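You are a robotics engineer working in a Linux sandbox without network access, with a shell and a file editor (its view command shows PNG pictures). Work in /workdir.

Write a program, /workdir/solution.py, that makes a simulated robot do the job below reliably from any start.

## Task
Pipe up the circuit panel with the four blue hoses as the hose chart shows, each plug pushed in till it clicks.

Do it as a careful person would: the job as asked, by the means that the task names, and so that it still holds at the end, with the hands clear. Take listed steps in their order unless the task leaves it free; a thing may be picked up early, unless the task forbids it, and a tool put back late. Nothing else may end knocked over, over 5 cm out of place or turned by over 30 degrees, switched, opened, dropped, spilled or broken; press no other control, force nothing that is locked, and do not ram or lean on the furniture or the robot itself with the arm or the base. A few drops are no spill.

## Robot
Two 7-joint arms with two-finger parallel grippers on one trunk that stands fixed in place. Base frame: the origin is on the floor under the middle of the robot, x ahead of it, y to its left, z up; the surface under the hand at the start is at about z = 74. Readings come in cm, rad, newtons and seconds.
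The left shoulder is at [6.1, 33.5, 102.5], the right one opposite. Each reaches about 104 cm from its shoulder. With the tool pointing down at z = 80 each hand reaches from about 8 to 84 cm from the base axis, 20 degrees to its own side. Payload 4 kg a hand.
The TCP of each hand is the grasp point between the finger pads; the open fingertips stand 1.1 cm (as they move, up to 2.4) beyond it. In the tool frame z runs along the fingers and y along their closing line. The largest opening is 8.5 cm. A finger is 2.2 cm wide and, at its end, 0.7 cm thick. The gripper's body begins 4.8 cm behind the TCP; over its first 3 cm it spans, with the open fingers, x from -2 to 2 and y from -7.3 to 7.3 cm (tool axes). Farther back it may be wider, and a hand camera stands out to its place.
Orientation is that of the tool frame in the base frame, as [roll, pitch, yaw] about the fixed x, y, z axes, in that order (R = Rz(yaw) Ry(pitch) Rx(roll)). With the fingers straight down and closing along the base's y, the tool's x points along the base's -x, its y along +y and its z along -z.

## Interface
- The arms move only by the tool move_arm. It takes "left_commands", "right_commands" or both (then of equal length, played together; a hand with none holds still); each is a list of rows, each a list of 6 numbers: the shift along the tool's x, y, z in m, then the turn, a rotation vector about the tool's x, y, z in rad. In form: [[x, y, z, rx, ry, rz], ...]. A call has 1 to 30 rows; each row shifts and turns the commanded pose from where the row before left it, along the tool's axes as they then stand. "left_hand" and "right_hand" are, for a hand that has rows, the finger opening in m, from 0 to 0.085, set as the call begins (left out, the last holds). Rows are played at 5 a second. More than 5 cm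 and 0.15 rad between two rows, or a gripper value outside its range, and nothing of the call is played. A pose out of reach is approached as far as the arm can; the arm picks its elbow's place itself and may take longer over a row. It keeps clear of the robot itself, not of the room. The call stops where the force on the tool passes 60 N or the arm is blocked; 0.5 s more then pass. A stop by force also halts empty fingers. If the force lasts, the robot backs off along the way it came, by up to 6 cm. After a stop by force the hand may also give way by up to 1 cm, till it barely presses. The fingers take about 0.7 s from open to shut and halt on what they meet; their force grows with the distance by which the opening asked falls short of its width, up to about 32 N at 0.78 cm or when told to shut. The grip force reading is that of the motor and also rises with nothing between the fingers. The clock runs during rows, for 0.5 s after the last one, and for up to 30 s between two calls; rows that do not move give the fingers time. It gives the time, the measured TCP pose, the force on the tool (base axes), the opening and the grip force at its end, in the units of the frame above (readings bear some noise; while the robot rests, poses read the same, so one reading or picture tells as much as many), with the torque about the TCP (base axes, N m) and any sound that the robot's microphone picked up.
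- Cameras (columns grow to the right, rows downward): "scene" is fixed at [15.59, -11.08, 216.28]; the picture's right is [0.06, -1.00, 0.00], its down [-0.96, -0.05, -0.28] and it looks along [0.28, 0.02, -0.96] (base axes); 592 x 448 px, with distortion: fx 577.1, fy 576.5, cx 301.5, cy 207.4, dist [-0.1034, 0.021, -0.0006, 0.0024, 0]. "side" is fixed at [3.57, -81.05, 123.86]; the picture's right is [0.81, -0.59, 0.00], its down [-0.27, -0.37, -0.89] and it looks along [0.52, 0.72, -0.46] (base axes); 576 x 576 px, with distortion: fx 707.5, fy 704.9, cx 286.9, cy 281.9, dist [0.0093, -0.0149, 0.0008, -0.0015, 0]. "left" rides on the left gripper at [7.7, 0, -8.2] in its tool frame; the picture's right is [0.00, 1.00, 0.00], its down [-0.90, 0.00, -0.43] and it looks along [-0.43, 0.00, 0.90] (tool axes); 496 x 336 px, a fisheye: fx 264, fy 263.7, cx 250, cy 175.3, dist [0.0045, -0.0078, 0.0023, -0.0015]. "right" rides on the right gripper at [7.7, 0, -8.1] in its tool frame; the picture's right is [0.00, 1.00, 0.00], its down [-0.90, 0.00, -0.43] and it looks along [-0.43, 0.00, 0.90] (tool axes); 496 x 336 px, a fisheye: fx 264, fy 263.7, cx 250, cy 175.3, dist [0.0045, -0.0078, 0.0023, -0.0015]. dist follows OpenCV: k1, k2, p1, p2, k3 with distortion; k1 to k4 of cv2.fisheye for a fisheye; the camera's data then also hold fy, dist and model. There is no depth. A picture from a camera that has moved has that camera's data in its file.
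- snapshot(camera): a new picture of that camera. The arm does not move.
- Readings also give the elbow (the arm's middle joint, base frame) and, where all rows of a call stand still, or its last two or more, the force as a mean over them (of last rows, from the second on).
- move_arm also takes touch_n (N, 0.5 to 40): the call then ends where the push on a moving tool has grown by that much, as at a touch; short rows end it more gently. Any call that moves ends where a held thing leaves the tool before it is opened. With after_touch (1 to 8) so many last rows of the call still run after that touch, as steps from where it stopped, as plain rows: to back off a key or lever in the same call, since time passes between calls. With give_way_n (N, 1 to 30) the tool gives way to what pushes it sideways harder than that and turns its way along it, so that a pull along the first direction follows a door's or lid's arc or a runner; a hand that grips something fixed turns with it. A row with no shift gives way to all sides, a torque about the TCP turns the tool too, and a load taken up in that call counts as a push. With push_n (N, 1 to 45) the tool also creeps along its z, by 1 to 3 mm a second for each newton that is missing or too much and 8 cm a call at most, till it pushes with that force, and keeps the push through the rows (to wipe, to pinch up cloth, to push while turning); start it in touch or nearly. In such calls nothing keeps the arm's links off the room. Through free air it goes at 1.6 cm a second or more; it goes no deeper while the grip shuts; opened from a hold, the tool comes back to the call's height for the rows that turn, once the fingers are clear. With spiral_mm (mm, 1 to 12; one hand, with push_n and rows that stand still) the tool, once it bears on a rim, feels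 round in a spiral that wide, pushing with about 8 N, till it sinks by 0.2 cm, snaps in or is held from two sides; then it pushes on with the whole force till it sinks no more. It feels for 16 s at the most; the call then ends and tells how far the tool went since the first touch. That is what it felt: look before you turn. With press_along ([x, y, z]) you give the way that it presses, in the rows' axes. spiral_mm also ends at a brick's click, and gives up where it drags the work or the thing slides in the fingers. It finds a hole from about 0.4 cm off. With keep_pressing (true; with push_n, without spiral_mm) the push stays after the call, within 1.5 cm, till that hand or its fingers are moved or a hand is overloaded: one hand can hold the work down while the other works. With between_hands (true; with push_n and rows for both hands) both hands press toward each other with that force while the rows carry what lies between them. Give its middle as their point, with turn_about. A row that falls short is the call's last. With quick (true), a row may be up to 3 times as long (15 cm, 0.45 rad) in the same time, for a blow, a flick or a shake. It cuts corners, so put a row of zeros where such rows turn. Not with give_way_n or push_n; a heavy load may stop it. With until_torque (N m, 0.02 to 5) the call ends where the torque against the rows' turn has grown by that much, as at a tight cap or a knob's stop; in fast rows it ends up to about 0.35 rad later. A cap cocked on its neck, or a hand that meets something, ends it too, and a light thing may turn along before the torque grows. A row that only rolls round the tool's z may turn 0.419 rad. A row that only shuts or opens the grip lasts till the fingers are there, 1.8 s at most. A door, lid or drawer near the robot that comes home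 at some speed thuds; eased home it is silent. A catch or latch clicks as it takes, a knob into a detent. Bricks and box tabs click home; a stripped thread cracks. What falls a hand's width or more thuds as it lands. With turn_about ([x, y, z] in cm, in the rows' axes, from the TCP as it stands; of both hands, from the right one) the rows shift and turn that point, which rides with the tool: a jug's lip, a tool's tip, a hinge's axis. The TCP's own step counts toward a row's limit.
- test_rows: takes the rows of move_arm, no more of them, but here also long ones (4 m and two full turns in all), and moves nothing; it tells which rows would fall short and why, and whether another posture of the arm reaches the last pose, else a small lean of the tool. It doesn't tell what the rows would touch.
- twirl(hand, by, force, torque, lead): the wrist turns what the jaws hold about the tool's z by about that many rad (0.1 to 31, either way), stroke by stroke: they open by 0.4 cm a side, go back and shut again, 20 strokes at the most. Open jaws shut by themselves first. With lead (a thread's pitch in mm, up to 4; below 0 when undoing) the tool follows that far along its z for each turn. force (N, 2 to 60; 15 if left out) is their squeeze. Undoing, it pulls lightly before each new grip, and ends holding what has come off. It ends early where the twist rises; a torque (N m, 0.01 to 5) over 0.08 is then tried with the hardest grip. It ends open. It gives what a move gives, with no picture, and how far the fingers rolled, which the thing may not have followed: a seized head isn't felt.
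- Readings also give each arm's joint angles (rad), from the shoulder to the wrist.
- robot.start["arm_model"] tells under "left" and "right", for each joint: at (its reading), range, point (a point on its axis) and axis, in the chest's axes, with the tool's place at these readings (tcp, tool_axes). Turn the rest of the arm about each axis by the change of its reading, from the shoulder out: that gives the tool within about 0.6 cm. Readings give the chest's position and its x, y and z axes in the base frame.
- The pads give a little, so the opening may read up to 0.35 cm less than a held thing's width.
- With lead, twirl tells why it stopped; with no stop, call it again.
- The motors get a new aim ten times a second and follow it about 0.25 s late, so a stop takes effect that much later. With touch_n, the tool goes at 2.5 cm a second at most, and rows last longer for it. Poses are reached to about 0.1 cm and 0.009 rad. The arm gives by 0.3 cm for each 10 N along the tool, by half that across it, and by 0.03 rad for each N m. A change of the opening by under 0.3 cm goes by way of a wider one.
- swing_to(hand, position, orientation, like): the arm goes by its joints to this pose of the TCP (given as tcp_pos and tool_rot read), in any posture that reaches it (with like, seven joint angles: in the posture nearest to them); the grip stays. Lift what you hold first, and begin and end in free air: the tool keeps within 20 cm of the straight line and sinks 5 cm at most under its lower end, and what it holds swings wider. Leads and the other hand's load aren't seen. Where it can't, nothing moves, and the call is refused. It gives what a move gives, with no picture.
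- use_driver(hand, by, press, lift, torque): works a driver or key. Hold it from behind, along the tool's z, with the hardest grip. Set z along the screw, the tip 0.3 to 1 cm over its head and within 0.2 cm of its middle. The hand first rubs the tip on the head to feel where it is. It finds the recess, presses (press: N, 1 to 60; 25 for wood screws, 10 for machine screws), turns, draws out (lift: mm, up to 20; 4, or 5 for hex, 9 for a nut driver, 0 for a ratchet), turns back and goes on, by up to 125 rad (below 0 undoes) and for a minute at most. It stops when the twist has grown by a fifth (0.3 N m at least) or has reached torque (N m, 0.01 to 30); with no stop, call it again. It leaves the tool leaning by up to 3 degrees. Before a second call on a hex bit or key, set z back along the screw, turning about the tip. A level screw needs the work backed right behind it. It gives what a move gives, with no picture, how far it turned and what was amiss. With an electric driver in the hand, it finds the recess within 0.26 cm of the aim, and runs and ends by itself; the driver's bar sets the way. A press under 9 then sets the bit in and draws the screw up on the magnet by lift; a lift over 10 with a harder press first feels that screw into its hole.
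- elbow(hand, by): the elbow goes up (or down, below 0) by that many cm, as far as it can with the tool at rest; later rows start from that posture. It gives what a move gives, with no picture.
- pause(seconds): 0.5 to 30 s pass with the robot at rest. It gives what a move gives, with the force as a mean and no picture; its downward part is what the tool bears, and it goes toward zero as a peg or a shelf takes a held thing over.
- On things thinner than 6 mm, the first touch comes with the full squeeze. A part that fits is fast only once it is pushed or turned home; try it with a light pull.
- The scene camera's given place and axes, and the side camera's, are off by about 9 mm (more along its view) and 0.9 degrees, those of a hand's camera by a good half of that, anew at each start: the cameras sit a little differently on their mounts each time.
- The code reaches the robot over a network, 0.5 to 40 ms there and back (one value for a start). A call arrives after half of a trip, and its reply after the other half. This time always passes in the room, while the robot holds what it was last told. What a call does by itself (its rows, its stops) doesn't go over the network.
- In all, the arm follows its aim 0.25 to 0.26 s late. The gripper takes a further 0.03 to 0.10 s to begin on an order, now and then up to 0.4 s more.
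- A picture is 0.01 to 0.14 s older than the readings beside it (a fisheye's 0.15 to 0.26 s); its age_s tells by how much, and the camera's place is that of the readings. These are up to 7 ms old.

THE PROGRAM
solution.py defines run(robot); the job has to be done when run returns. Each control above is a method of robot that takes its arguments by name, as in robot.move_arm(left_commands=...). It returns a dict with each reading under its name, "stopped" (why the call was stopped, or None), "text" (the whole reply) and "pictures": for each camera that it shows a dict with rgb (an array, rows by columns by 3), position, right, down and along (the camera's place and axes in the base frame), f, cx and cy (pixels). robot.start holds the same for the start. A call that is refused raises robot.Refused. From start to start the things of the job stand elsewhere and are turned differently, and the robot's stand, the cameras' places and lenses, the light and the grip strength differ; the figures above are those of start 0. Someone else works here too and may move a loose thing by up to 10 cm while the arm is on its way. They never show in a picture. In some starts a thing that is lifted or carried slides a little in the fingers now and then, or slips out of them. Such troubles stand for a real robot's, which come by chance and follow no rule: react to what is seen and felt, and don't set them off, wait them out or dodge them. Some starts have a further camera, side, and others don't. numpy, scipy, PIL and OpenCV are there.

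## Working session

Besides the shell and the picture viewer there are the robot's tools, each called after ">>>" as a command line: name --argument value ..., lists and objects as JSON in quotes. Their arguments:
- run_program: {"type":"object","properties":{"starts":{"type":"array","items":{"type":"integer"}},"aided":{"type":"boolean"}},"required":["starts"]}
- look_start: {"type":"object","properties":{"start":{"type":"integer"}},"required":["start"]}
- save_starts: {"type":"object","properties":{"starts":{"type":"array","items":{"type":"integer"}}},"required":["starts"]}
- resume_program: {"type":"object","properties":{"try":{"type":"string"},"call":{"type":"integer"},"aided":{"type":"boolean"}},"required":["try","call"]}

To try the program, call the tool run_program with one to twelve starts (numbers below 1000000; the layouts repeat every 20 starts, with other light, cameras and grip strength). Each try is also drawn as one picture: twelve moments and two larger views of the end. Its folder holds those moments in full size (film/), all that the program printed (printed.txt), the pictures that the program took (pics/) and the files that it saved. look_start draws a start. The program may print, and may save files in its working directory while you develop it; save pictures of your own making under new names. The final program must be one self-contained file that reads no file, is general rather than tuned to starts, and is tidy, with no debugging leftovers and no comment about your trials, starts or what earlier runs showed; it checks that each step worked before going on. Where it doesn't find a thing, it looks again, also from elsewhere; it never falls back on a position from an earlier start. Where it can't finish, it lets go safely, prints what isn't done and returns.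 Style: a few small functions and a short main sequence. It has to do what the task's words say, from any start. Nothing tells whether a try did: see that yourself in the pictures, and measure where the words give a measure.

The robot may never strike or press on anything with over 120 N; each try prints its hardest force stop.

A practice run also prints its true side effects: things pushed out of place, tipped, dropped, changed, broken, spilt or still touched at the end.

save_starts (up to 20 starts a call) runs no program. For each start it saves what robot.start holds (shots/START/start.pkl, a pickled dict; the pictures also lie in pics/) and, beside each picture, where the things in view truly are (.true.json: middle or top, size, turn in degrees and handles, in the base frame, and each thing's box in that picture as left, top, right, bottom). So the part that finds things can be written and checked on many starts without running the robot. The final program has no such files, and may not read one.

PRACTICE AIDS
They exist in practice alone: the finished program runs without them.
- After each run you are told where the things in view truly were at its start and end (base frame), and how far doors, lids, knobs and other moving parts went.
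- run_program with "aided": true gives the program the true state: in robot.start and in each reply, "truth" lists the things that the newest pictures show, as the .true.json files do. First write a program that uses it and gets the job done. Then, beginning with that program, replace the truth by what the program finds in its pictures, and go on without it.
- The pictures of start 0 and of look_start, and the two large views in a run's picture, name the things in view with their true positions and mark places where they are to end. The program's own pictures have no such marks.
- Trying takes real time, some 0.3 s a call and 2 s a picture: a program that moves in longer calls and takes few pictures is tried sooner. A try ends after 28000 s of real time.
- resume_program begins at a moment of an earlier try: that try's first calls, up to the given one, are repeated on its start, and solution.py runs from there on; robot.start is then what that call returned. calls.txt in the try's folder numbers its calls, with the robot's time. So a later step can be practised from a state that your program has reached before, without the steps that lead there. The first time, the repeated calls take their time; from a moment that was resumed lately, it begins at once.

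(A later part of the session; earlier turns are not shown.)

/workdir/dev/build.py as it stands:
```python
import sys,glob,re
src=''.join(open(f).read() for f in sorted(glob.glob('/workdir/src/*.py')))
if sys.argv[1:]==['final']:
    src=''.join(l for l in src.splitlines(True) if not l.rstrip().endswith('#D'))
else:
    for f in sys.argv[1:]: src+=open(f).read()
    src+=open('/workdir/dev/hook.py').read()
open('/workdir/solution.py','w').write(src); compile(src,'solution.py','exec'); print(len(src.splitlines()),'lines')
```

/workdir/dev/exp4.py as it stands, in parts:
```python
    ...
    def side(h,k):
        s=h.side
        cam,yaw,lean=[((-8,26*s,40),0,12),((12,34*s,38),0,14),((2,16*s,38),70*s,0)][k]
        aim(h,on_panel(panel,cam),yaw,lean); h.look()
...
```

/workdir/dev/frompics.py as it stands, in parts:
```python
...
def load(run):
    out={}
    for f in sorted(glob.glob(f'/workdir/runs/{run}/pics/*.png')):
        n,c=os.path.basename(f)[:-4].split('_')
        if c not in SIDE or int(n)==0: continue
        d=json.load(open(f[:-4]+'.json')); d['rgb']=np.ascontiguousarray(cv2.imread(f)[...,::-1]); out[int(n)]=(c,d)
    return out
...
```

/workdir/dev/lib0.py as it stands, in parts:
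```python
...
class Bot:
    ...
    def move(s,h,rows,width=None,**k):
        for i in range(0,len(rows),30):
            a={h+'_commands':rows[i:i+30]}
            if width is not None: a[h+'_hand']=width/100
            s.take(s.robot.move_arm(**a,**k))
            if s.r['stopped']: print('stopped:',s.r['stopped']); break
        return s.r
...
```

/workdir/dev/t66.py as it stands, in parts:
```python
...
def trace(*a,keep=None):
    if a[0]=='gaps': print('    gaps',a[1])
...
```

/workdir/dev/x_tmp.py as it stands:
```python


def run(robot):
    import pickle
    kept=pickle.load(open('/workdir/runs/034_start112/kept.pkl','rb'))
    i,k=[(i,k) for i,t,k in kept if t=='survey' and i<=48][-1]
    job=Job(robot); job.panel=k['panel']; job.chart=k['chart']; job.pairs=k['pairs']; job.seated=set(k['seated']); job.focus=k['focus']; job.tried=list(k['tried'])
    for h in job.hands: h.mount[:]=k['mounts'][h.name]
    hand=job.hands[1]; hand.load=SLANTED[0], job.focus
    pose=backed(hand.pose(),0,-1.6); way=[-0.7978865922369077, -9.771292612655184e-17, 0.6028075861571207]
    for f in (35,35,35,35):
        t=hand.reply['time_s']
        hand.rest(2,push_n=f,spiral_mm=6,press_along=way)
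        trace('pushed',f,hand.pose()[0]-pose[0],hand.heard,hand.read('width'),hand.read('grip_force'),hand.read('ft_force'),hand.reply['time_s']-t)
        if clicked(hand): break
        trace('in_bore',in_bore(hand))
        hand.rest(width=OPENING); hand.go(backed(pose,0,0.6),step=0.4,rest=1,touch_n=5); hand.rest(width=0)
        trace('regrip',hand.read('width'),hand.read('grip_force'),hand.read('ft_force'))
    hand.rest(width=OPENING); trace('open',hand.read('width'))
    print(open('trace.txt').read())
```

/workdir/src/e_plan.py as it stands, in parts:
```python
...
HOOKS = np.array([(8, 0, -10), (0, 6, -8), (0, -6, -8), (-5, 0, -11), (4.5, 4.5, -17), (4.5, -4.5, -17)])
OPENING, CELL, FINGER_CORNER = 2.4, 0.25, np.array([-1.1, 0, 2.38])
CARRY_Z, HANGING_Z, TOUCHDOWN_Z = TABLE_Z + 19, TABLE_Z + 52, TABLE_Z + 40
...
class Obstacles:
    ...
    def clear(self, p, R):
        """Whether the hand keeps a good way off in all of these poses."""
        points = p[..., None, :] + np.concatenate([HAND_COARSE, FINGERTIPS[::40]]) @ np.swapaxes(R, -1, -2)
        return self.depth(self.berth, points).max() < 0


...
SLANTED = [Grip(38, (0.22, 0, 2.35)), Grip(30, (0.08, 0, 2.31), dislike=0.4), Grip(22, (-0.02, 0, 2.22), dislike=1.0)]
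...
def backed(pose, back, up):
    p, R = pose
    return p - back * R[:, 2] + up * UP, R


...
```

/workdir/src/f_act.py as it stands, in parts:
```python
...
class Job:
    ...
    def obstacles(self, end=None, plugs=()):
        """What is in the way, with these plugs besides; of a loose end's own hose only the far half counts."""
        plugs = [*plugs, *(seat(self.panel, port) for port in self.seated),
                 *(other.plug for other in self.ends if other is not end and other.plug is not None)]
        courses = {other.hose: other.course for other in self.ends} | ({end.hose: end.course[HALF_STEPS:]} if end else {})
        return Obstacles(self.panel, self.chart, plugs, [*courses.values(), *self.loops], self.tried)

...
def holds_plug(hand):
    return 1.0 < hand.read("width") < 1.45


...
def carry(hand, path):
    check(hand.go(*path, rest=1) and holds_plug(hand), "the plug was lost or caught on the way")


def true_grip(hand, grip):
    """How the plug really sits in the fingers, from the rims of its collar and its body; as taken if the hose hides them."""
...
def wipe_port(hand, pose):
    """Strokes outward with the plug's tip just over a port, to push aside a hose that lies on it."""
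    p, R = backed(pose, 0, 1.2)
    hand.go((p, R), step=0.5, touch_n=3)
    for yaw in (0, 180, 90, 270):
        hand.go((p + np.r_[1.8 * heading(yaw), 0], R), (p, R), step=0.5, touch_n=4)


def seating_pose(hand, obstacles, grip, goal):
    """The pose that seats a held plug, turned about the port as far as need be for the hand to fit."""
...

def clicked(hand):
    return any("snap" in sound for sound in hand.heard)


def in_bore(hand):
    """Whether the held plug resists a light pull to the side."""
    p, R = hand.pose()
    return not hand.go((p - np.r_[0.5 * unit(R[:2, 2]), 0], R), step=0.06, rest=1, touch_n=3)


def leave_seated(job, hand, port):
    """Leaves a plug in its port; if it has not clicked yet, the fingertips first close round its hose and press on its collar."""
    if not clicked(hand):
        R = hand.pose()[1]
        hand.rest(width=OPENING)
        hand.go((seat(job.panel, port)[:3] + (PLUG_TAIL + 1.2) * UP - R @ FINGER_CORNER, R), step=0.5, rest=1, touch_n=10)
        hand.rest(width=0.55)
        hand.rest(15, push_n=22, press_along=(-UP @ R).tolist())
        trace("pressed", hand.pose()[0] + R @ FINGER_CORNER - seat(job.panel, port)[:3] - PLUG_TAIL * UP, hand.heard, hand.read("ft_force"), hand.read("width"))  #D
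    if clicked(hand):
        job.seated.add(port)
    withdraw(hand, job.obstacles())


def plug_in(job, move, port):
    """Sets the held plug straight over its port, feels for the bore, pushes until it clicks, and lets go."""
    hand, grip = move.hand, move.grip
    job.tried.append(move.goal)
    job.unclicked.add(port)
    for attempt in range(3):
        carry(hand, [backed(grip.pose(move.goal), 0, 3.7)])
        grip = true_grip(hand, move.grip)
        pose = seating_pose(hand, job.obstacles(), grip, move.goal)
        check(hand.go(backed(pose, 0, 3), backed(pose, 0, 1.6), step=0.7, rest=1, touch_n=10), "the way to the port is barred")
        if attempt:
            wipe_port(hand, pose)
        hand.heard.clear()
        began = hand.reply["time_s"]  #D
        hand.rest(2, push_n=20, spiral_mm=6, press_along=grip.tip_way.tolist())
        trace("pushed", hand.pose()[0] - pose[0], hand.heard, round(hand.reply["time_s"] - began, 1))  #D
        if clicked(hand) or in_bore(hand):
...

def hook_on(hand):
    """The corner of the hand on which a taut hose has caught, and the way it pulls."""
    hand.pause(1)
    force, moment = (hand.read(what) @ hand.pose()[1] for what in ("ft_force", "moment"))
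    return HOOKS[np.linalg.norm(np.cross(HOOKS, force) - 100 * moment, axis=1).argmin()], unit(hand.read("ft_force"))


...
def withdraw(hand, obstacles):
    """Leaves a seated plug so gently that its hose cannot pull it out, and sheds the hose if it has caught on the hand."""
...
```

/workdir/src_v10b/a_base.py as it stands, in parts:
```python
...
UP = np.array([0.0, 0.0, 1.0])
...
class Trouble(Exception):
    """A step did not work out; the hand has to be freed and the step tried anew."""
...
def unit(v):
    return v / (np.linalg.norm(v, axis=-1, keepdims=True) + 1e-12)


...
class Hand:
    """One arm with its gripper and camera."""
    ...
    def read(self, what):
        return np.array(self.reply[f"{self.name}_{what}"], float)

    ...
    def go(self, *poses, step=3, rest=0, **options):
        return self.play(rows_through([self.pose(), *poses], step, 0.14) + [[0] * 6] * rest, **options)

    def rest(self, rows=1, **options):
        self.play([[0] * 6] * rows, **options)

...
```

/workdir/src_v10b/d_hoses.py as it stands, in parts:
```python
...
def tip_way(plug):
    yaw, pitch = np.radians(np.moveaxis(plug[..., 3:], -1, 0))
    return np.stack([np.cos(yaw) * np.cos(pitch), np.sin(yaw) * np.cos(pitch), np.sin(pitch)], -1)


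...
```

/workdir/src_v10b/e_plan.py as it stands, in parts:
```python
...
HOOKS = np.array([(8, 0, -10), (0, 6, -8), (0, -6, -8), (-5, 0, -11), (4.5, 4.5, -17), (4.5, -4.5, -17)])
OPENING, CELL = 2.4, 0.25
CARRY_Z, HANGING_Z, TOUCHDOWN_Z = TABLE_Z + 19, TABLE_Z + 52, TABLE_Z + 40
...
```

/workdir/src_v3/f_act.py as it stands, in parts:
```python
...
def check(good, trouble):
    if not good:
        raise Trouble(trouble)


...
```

>>> resume_program --try "034_start112" --call 48

```text
start 112: the program ran to its end; ended at 166 s after 2 calls; force stops 0; side effects: none; picture: runs/040_start112/film.png
truly, at the start (base frame, cm): air hose middle [48.1, 58.0, 74.3]; hose plug middle [35.3, 54.7, 74.6], turned -65.0 degrees; hose plug middle [37.3, 50.4, 74.6], turned -65.0 degrees; air hose middle [41.1, 36.8, 74.3]; hose plug middle [30.6, 35.3, 74.6], turned -103.0 degrees; hose plug middle [29.4, 30.6, 74.6], turned -103.0 degrees; air hose middle [61.0, -22.9, 74.3]; hose plug middle [49.5, -16.5, 74.6], turned -108.0 degrees; hose plug middle [48.0, -21.1, 74.6], turned -108.0 degrees; air hose middle [50.9, -27.3, 74.3]; hose plug middle [37.4, -27.0, 74.6], turned -60.0 degrees; hose plug middle [39.9, -31.2, 74.6], turned -60.0 degrees
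truly, at the end (base frame, cm): air hose middle [48.1, 58.0, 74.3]; hose plug middle [35.3, 54.7, 74.6], turned -65.0 degrees; hose plug middle [37.3, 50.4, 74.6], turned -65.0 degrees; air hose middle [41.1, 36.8, 74.3]; hose plug middle [30.6, 35.3, 74.6], turned -103.0 degrees; hose plug middle [29.4, 30.6, 74.6], turned -103.0 degrees; air hose middle [53.2, -1.5, 79.2]; hose plug middle [54.8, -20.9, 74.6], turned -171.0 degrees; hose plug middle [42.2, 8.3, 81.1], turned -84.0 degrees; air hose middle [50.9, -27.3, 74.3]; hose plug middle [37.4, -27.0, 74.6], turned -60.0 degrees; hose plug middle [39.9, -31.2, 74.6], turned -60.0 degrees; hose chart middle [79.4, 13.2, 87.3], turned -79.0 degrees
#1 t=164 r=367 pushed 35 [-1.19  0.09 -2.23] ['heard: snap'] 0.45 4.7 [-4.5 -2.6  2.3] 5.3
#2 t=166 r=373 open 2.4

sim 166 real 373 cpu 1
```

```bash
cd /workdir; python dev/mkq.py 034_start112 48 B 20 20
```

```text
1473 lines
```

>>> resume_program --try "034_start112" --call 48

```text
start 112: the program ran to its end; ended at 178 s after 7 calls; force stops 0; side effects: none; picture: runs/041_start112/film.png
truly, at the start (base frame, cm): air hose middle [48.1, 58.0, 74.3]; hose plug middle [35.3, 54.7, 74.6], turned -65.0 degrees; hose plug middle [37.3, 50.4, 74.6], turned -65.0 degrees; air hose middle [41.1, 36.8, 74.3]; hose plug middle [30.6, 35.3, 74.6], turned -103.0 degrees; hose plug middle [29.4, 30.6, 74.6], turned -103.0 degrees; air hose middle [61.0, -22.9, 74.3]; hose plug middle [49.5, -16.5, 74.6], turned -108.0 degrees; hose plug middle [48.0, -21.1, 74.6], turned -108.0 degrees; air hose middle [50.9, -27.3, 74.3]; hose plug middle [37.4, -27.0, 74.6], turned -60.0 degrees; hose plug middle [39.9, -31.2, 74.6], turned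 -60.0 degrees
truly, at the end (base frame, cm): air hose middle [48.1, 58.0, 74.3]; hose plug middle [35.3, 54.7, 74.6], turned -65.0 degrees; hose plug middle [37.3, 50.4, 74.6], turned -65.0 degrees; air hose middle [41.1, 36.8, 74.3]; hose plug middle [30.6, 35.3, 74.6], turned -103.0 degrees; hose plug middle [29.4, 30.6, 74.6], turned -103.0 degrees; air hose middle [52.9, -1.0, 78.7]; hose plug middle [54.8, -20.9, 74.6], turned -171.0 degrees; hose plug middle [42.1, 8.2, 81.0], turned -68.0 degrees; air hose middle [50.9, -27.3, 74.3]; hose plug middle [37.4, -27.0, 74.6], turned -60.0 degrees; hose plug middle [39.9, -31.2, 74.6], turned -60.0 degrees; hose chart middle [79.4, 13.2, 87.3], turned -79.0 degrees
#1 t=162 r=23 pushed 20 [-0.01  0.04 -0.73] [] 1.26 21.4 [ 1.  -0.5 -0.1] 4.1
#2 t=164 r=27    > move_arm stopped in row 4 (right hand): the force on the tool changed by as much as was asked; the commanded pose now lies on the row's line, as far along as the tool go []
#2 t=164 r=27 in_bore True
#5 t=168 r=35 regrip 1.31 24.5 [-0.2 -0.8 -0.1]
#6 t=177 r=80 pushed 20 [-0.2  -0.04 -0.45] ['heard: snap'] 1.21 25.1 [-0.8 -0.9 -0.2] 9.9
#7 t=178 r=83 open 2.4

sim 178 real 83 cpu 0
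```

```bash
cd /workdir; python - <<'E'
def sub(p,a,b):
    p='/workdir/src/'+p; s=open(p).read(); assert s.count(a)==1,(p,a,s.count(a)); open(p,'w').write(s.replace(a,b))
s=open('/workdir/src/f_act.py').read()
a=s.index('def clicked'); b=s.index('def hook_on')
s=s[:a]+'''def clicked(hand):
    return any("snap" in sound for sound in hand.heard)


def in_bore(hand):
    """Whether the held plug resists a light pull to the side."""
    hand.rest(3)
    p, R = hand.pose()
    return not hand.go((p - np.r_[0.5 * unit(R[:2, 2]), 0], R), step=0.06, rest=1, touch_n=3)


def push_home(hand, grip, pose):
    """Feels for the bore and pushes; a plug that slides in the fingers there is taken anew. Returns whether it clicked."""
    hand.heard.clear()
    for attempt in range(3):
        if attempt:
            hand.rest(width=OPENING)
            hand.go(backed(pose, 0, 0.6), step=0.4, rest=1, touch_n=5)
            hand.rest(width=0)
            trace("regrip", hand.read("width"))  #D
            check(holds_plug(hand), "the plug did not stay in the bore")
        began = hand.reply["time_s"]  #D
        hand.rest(2, push_n=20, spiral_mm=6, press_along=grip.tip_way.tolist())
        trace("pushed", hand.pose()[0] - pose[0], hand.heard, round(hand.reply["time_s"] - began, 1))  #D
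        if clicked(hand) or not in_bore(hand):
            break
    return clicked(hand)


def plug_in(job, move, port):
    """Sets the held plug straight over its port, pushes it in until it clicks, and lets go."""
    hand, grip = move.hand, move.grip
    job.tried.append(move.goal)
    job.unclicked.add(port)
    for attempt in range(3):
        carry(hand, [backed(grip.pose(move.goal), 0, 3.7)])
        grip = true_grip(hand, move.grip)
        pose = seating_pose(hand, job.obstacles(), grip, move.goal)
        check(hand.go(backed(pose, 0, 3), backed(pose, 0, 1.6), step=0.7, rest=1, touch_n=10), "the way to the port is barred")
        if attempt:
            wipe_port(hand, pose)
        if push_home(hand, grip, pose):
            job.seated.add(port)
            return withdraw(hand, job.obstacles())
        hand.go(backed(hand.pose(), 0, 2), step=0.7)
    raise Trouble("the plug does not click")


'''+s[b:]
open('/workdir/src/f_act.py','w').write(s)
sub('e_plan.py','OPENING, CELL, FINGER_CORNER = 2.4, 0.25, np.array([-1.1, 0, 2.38])','OPENING, CELL = 2.4, 0.25')
E
diff -r src_v10b src | grep -c '^[<>]'
python - <<'E'
import pickle,os
log=pickle.load(open('/workdir/runs/034_start112/log.pkl','rb')); k=log[49][1]
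open('/workdir/dev/x_tmp.py','w').write(f'''

def run(robot):
    hand=Hand(robot,'right'); way={k['press_along']}
    pose=backed(hand.pose(),0,-1.6); p,R=pose
    for off in ([0,0.62,0],):
        hand.go((p+off+1.6*UP,R),step=0.5,rest=1)
        hand.rest(8,push_n=8,press_along=way); trace('rim',hand.pose()[0]-p,hand.read('ft_force'))
        trace('in_bore',in_bore(hand),hand.pose()[0]-p)
        hand.go(backed(hand.pose(),0,1.0),backed(pose,0,1.6),step=0.5,rest=1)
    grip=SLANTED[0]; grip.tip_way=np.array(way)
    trace('home',push_home(hand,grip,pose))
    hand.rest(width=OPENING); trace('open',hand.read('width'))
    print(''.join(l[:130].rstrip()+chr(10) for l in open('trace.txt')))
''')
os.system('python /workdir/dev/build.py /workdir/dev/x_tmp.py')
E
```

```text
80
1469 lines
```

>>> resume_program --try "034_start112" --call 48

```text
start 112: the program ran to its end; ended at 191 s after 13 calls; force stops 0; side effects: none; picture: runs/042_start112/film.png
truly, at the start (base frame, cm): air hose middle [48.1, 58.0, 74.3]; hose plug middle [35.3, 54.7, 74.6], turned -65.0 degrees; hose plug middle [37.3, 50.4, 74.6], turned -65.0 degrees; air hose middle [41.1, 36.8, 74.3]; hose plug middle [30.6, 35.3, 74.6], turned -103.0 degrees; hose plug middle [29.4, 30.6, 74.6], turned -103.0 degrees; air hose middle [61.0, -22.9, 74.3]; hose plug middle [49.5, -16.5, 74.6], turned -108.0 degrees; hose plug middle [48.0, -21.1, 74.6], turned -108.0 degrees; air hose middle [50.9, -27.3, 74.3]; hose plug middle [37.4, -27.0, 74.6], turned -60.0 degrees; hose plug middle [39.9, -31.2, 74.6], turned -60.0 degrees
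truly, at the end (base frame, cm): air hose middle [48.1, 58.0, 74.3]; hose plug middle [35.3, 54.7, 74.6], turned -65.0 degrees; hose plug middle [37.3, 50.4, 74.6], turned -65.0 degrees; air hose middle [41.1, 36.8, 74.3]; hose plug middle [30.6, 35.3, 74.6], turned -103.0 degrees; hose plug middle [29.4, 30.6, 74.6], turned -103.0 degrees; air hose middle [53.0, -1.0, 78.7]; hose plug middle [54.8, -20.9, 74.6], turned -171.0 degrees; hose plug middle [42.1, 8.2, 81.0], turned -68.0 degrees; air hose middle [50.9, -27.3, 74.3]; hose plug middle [37.4, -27.0, 74.6], turned -60.0 degrees; hose plug middle [39.9, -31.2, 74.6], turned -60.0 degrees; hose chart middle [79.4, 13.2, 87.3], turned -79.0 degrees
#2 t=162 r=16 rim [-0.02  0.66  0.57] [-0.4 -1.4  9. ]
#4 t=164 r=21    > move_arm stopped in row 5 (right hand): the force on the tool changed by as much as was asked; the commanded po
#4 t=164 r=21 in_bore True [-0.03  0.65  0.58]
#6 t=170 r=45 pushed [ 0.16  0.02 -0.5 ] [] 3.8
#8 t=173 r=54    > move_arm stopped in row 7 (right hand): the force on the tool changed by as much as was asked; the commanded po
#11 t=176 r=63 regrip 1.34
#12 t=190 r=124 pushed [-0.21 -0.03 -0.81] ['heard: snap'] 14.6
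#12 t=190 r=124 home True
#13 t=191 r=128 open 2.42

sim 191 real 128 cpu 0
```

```bash
cd /workdir; python - <<'E'
import pickle
log=pickle.load(open('/workdir/runs/042_start112/log.pkl','rb'))
for i,(n,k,r) in enumerate(log[1:],1):
    print(i,len(k['right_commands']),r['time_s'],r['right_tcp_pos'],r['right_ft_force'],r.get('right_mean force'),r['right_width'],(r['stopped'] or '')[15:150])
for run,i in (('038_start112',18),('027_start92',188),('027_start68',75),('029_start75',188),('027_start90',50),('029_start119',51)):
    try: r=pickle.load(open(f'/workdir/runs/{run}/log.pkl','rb'))[i][2]; print(run,r['left_ft_force'],r['right_ft_force'],r['stopped'],[l for l in r['text'].splitlines() if ': ' not in l])
    except Exception as e: print(run,e)
E
```

```text
1 3 159.5 [40.14, 8.8, 84.51] [-0.6, 0.5, 0.1] None 1.26 
2 8 161.6 [40.15, 8.85, 83.43] [-0.4, -1.4, 9.0] [-0.81, -0.78, 4.69] 1.26 
3 3 162.7 [40.15, 8.86, 83.43] [-0.3, -1.3, 9.2] [-1.34, -1.87, 8.76] 1.26 
4 10 164.1 [40.14, 8.84, 83.44] [-0.2, -0.2, 2.1] None 1.26 5 (right hand): the force on the tool changed by as much as was asked; the commanded pose now lies on the row's line, as far along as t
5 6 165.8 [40.16, 8.12, 84.43] [0.0, 0.8, 0.8] None 1.26 
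6 2 169.6 [40.33, 8.21, 82.36] [0.8, 0.1, 1.4] [-0.62, -0.7, 7.89] 1.26 2 (right hand): it sank and bears again, or is held from two sides; the commanded pose is now the measured one
7 3 170.7 [40.32, 8.21, 82.36] [0.1, 0.6, 0.5] [0.39, 0.51, 0.84] 1.26 
8 10 172.8 [40.17, 8.19, 82.38] [0.0, 0.6, 1.1] None 1.26 7 (right hand): the force on the tool changed by as much as was asked; the commanded pose now lies on the row's line, as far along as t
9 1 173.7 [40.26, 8.15, 82.29] [0.0, -0.7, 0.4] [-0.23, 0.17, -0.05] 2.39 
10 4 175.0 [40.19, 8.27, 83.51] [-0.7, 0.6, 0.3] None 2.35 
11 1 175.9 [40.19, 8.27, 83.49] [0.9, -0.3, -0.5] [0.05, 0.07, -0.13] 1.34 
12 2 190.5 [39.96, 8.16, 82.05] [0.4, 1.1, -0.5] [-0.61, -0.02, 8.65] 1.21 2 (right hand): it sank and bears again, or is held from two sides; the commanded pose is now the measured one
13 1 191.4 [39.95, 8.16, 82.04] [0.5, 0.4, 0.4] [0.18, -0.06, -0.21] 2.42 
038_start112 [4.2, -9.9, 7.1] [0.3, 0.2, 0.3] None []
027_start92 [4.3, 1.0, 7.9] [-0.7, 0.0, 0.5] None []
027_start68 [0.7, -0.8, 0.7] [2.0, -0.5, 8.3] None []
029_start75 [-1.1, 1.7, 2.5] [-0.4, 0.5, 0.1] stopped in row 2 (left hand): it sank and bears again, or is held from two sides; the commanded pose is now the measured one []
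027_start90 [0.3, 0.6, -0.1] [0.5, 1.1, 2.0] stopped in row 2 (right hand): it sank and bears again, or is held from two sides; the commanded pose is now the measured one []
029_start119 [0.2, -0.5, 0.0] [0.2, -0.2, -0.2] stopped in row 2 (right hand): it sank and bears again, or is held from two sides; the commanded pose is now the measured one []
```

```bash
cd /workdir; python - <<'E'
s=open('/workdir/src/f_act.py').read()
a=s.index('def in_bore'); b=s.index('def plug_in')
s=s[:a]+'''def in_bore(hand):
    """Whether the held plug resists a light pull to the side."""
    p, R = hand.pose()
    return not hand.go((p - np.r_[0.5 * unit(R[:2, 2]), 0], R), step=0.06, rest=1, touch_n=3)


def push_anew(hand, pose):
    """Takes a fresh grip on a plug that has slid in the fingers and stands in its bore, and gives it a brisk push."""
    hand.rest(width=OPENING)
    hand.go(backed(pose, 0, 0.6), step=0.4, rest=1, touch_n=5)
    hand.rest(width=0)
    check(holds_plug(hand), "the plug did not stay in the bore")
    hand.go(backed(pose, 0, -1.2), step=0.46, rest=2, touch_n=18)
    trace("pushed anew", hand.pose()[0] - pose[0], hand.heard, hand.read("width"), hand.read("ft_force"))  #D


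def push_home(hand, grip, pose):
    """Feels for the bore and pushes the plug in; returns whether it clicked."""
    hand.heard.clear()
    began = hand.reply["time_s"]  #D
    hand.rest(2, push_n=20, spiral_mm=6, press_along=grip.tip_way.tolist())
    trace("pushed", hand.pose()[0] - pose[0], hand.heard, round(hand.reply["time_s"] - began, 1))  #D
    sank = hand.reply["stopped"]
    if sank and not clicked(hand) and in_bore(hand):
        for _ in range(3):
            if not clicked(hand):
                push_anew(hand, pose)
    return clicked(hand)


'''+s[b:]
open('/workdir/src/f_act.py','w').write(s)
import pickle,os
log=pickle.load(open('/workdir/runs/034_start112/log.pkl','rb')); k=log[49][1]
open('/workdir/dev/x_tmp.py','w').write(f'''

def run(robot):
    hand=Hand(robot,'right'); way={k['press_along']}
    pose=backed(hand.pose(),0,-1.6); p,R=pose
    grip=SLANTED[0]; grip.tip_way=np.array(way)
    trace('home',push_home(hand,grip,pose))
    hand.rest(width=OPENING); trace('open',hand.read('width'),hand.read('ft_force'))
    print(''.join(l[:130].rstrip()+chr(10) for l in open('trace.txt')))
''')
os.system('python /workdir/dev/build.py /workdir/dev/x_tmp.py')
E
```

```text
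1469 lines
```

>>> resume_program --try "034_start112" --call 48

```text
start 112: the program ran to its end; ended at 171 s after 7 calls; force stops 0; side effects: none; picture: runs/043_start112/film.png
truly, at the start (base frame, cm): air hose middle [48.1, 58.0, 74.3]; hose plug middle [35.3, 54.7, 74.6], turned -65.0 degrees; hose plug middle [37.3, 50.4, 74.6], turned -65.0 degrees; air hose middle [41.1, 36.8, 74.3]; hose plug middle [30.6, 35.3, 74.6], turned -103.0 degrees; hose plug middle [29.4, 30.6, 74.6], turned -103.0 degrees; air hose middle [61.0, -22.9, 74.3]; hose plug middle [49.5, -16.5, 74.6], turned -108.0 degrees; hose plug middle [48.0, -21.1, 74.6], turned -108.0 degrees; air hose middle [50.9, -27.3, 74.3]; hose plug middle [37.4, -27.0, 74.6], turned -60.0 degrees; hose plug middle [39.9, -31.2, 74.6], turned -60.0 degrees
truly, at the end (base frame, cm): air hose middle [48.1, 58.0, 74.3]; hose plug middle [35.3, 54.7, 74.6], turned -65.0 degrees; hose plug middle [37.3, 50.4, 74.6], turned -65.0 degrees; air hose middle [41.1, 36.8, 74.3]; hose plug middle [30.6, 35.3, 74.6], turned -103.0 degrees; hose plug middle [29.4, 30.6, 74.6], turned -103.0 degrees; air hose middle [53.3, -1.7, 79.1]; hose plug middle [54.8, -20.9, 74.6], turned -171.0 degrees; hose plug middle [42.2, 8.2, 81.1], turned -90.0 degrees; air hose middle [50.9, -27.3, 74.3]; hose plug middle [37.4, -27.0, 74.6], turned -60.0 degrees; hose plug middle [39.9, -31.2, 74.6], turned -60.0 degrees; hose chart middle [79.4, 13.2, 87.3], turned -79.0 degrees
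#1 t=162 r=28 pushed [-0.01  0.04 -0.73] [] 4.1
#2 t=164 r=33    > move_arm stopped in row 4 (right hand): the force on the tool changed by as much as was asked; the commanded po
#6 t=169 r=48    > move_arm  ['heard: snap']
#6 t=169 r=48 pushed anew [ 0.16  0.09 -0.31] ['heard: snap'] 1.31 [-1.8 -4.5 14.4]
#6 t=169 r=48 home True
#7 t=171 r=52 open 2.36 [ 0.  -0.2 -0.5]

sim 171 real 52 cpu 0
```

```bash
cd /workdir; python - <<'E'
def sub(p,a,b):
    p='/workdir/src/'+p; s=open(p).read(); assert s.count(a)==1,(p,a,s.count(a)); open(p,'w').write(s.replace(a,b))
sub('f_act.py','''    sank = hand.reply["stopped"]
    if sank and not clicked(hand) and in_bore(hand):
        for _ in range(3):
            if not clicked(hand):
                push_anew(hand, pose)
    return clicked(hand)
''','''    sank = hand.reply["stopped"]
    if sank and not clicked(hand) and in_bore(hand):
        return any(push_anew(hand, pose) for _ in range(3))
    return clicked(hand)
''')
sub('f_act.py','''hand.read("width"), hand.read("ft_force"))  #D


def push_home''','''hand.read("width"), hand.read("ft_force"))  #D
    return clicked(hand)


def push_home''')
sub('f_act.py','''    """Takes a fresh grip on a plug that has slid in the fingers and stands in its bore, and gives it a brisk push."""''',
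'''    """Takes a fresh grip on a plug that has slid in the fingers in its bore and pushes briskly; returns whether it clicked."""''')
E
cp -r src src_v11; python dev/build.py final; cp solution.py final_v11.py
grep -n -E "trace|#D|began|pickle|open\(" solution.py; awk 'length>140' solution.py; python -m pyflakes solution.py 2>&1 | head
python - <<'E'
import ast,re
s=open('/workdir/solution.py').read(); t=ast.parse(s)
names=[n.name for n in ast.walk(t) if isinstance(n,(ast.FunctionDef,ast.ClassDef))]+[x.id for n in t.body if isinstance(n,ast.Assign) for tg in n.targets for x in ast.walk(tg) if isinstance(x,ast.Name)]
print('unused:',[n for n in names if len(re.findall(r'\b'+n+r'\b',s))<2])
E
diff final_v9.py solution.py | grep -c '^[<>]'; diff <(cat src_v10b/*.py | grep -v '#D$') solution.py | grep '^[<>]' | cut -c1-150
```

```text
1403 lines
3:The hand cameras measure the panel, read the chart and trace the hoses. For each pair of ports a hand lifts a hose
519:        retraced = np.linalg.norm((paths[keep // len(bends), :-3] - points[keep, None]) * [1, 1, 0.25], axis=2) < 0.65
520:        totals[keep] -= 0.5 * retraced.any(1)
python3.13: No module named pyflakes
unused: ['run']
164
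<     return [(take[0] + 22 * UP, grip.axes(plug[3], min(0, 15 - grip.slant))), backed(take, 5, 5), take]
>     high = backed(take, 9, 18) if plug[4] < -70 else (take[0] + 22 * UP, grip.axes(plug[3], min(0, 15 - grip.slant)))
>     return [high, backed(take, 5, 5), take]
>         self.unclicked = set()  # ports in which a plug may stand without being home
>         self.unclicked = {port for port in self.unclicked - self.seated if self.plug_seen(port, 0.4)}
>     def plug_seen(self, port, raised=0.0):
>         return plug_likeness(self.views, seat(self.panel, port)[None] + [0, 0, raised, 0, 0])[0] > 0.3
> 
<         return bores > 1 or bores == 1 and plug_likeness(self.views, seat(self.panel, port)[None])[0] < 0.3
>         return bores > 1 or bores == 1 and not self.plug_seen(port)
>         seats = [seat(self.panel, port) for port in self.seated | self.unclicked]
<                  if all(np.linalg.norm((plug - seat(self.panel, port))[:3] * [1, 1, 0.5]) > 1.6 for port in self.seated)]
>                  if all(np.linalg.norm((plug - other)[:3] * [1, 1, 0.5]) > 1.6 for other in seats)]
> def clicked(hand):
>     return any("snap" in sound for sound in hand.heard)
> 
> 
> def in_bore(hand):
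>     """Whether the held plug resists a light pull to the side."""
>     p, R = hand.pose()
>     return not hand.go((p - np.r_[0.5 * unit(R[:2, 2]), 0], R), step=0.06, rest=1, touch_n=3)
> 
> 
> def push_anew(hand, pose):
>     """Takes a fresh grip on a plug that has slid in the fingers in its bore and pushes briskly; returns whether it clicked."""
>     hand.rest(width=OPENING)
>     hand.go(backed(pose, 0, 0.6), step=0.4, rest=1, touch_n=5)
>     hand.rest(width=0)
>     check(holds_plug(hand), "the plug did not stay in the bore")
>     hand.go(backed(pose, 0, -1.2), step=0.46, rest=2, touch_n=18)
>     return clicked(hand)
> 
> 
> def push_home(hand, grip, pose):
>     """Feels for the bore and pushes the plug in; returns whether it clicked."""
>     hand.heard.clear()
>     hand.rest(2, push_n=20, spiral_mm=6, press_along=grip.tip_way.tolist())
>     sank = hand.reply["stopped"]
>     if sank and not clicked(hand) and in_bore(hand):
>         return any(push_anew(hand, pose) for _ in range(3))
>     return clicked(hand)
> 
> 
<     """Sets the held plug straight over its port, feels for the bore, pushes until it clicks, and lets go."""
>     """Sets the held plug straight over its port, pushes it in until it clicks, and lets go."""
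>     job.unclicked.add(port)
<         hand.heard.clear()
<         hand.rest(2, push_n=20, spiral_mm=6, press_along=grip.tip_way.tolist())
<         if any("snap" in sound for sound in hand.heard):
>         if push_home(hand, grip, pose):
> def plan_replugging(job, port, course):
>     """Moves that take a plug which stands loose in a port, leaning a little toward its hose, and seat it there."""
>     obstacles, grip = job.obstacles(), SLANTED[0]
>     moves = [Move(cost, hand, grip, goal + np.r_[-0.3 * heading(goal[3]), 0.5, 0, 10], [], goal) for hand in job.hands
>              for goal, cost in seats_and_costs(obstacles, grip, port, 3 * unit((course[12] - course[0])[:2]))]
>     return best_moves(obstacles, moves)
> 
> 
> def replug(job, port):
>     """Takes a plug that stands in its port without having clicked, and plugs it in anew."""
>     course = whole_course([(view, hose_evidence(view, job.panel)) for view in job.views], job.panel, seat(job.panel, port))
>     move = begin(job, plan_replugging(job, port, course))
>     hand, (_, near, taking) = move.hand, approach_path(move.grip, move.plug)
>     check(hand.go(near, width=OPENING) and hand.go(taking, step=0.5, touch_n=4), "the way to the plug is barred")
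>     hand.rest(width=0)
>     check(holds_plug(hand), "the fingers missed")
>     hand.load = move.grip, course[-1]
>     plug_in(job, move, port)
> 
> 
<     if not ends:
>     if job.unclicked & set(pair):
>         replug(job, min(job.unclicked & set(pair)))
>     elif not ends:
<     for _ in range(50):
>     for _ in range(40):
<         print(" to ".join(pair), f"is NOT done: no plug in {' and '.join(empty)}." if empty else "is done.")
>         print(" to ".join(pair), f"is NOT done: no plug home in {' and '.join(empty)}." if empty else "is done.")
```

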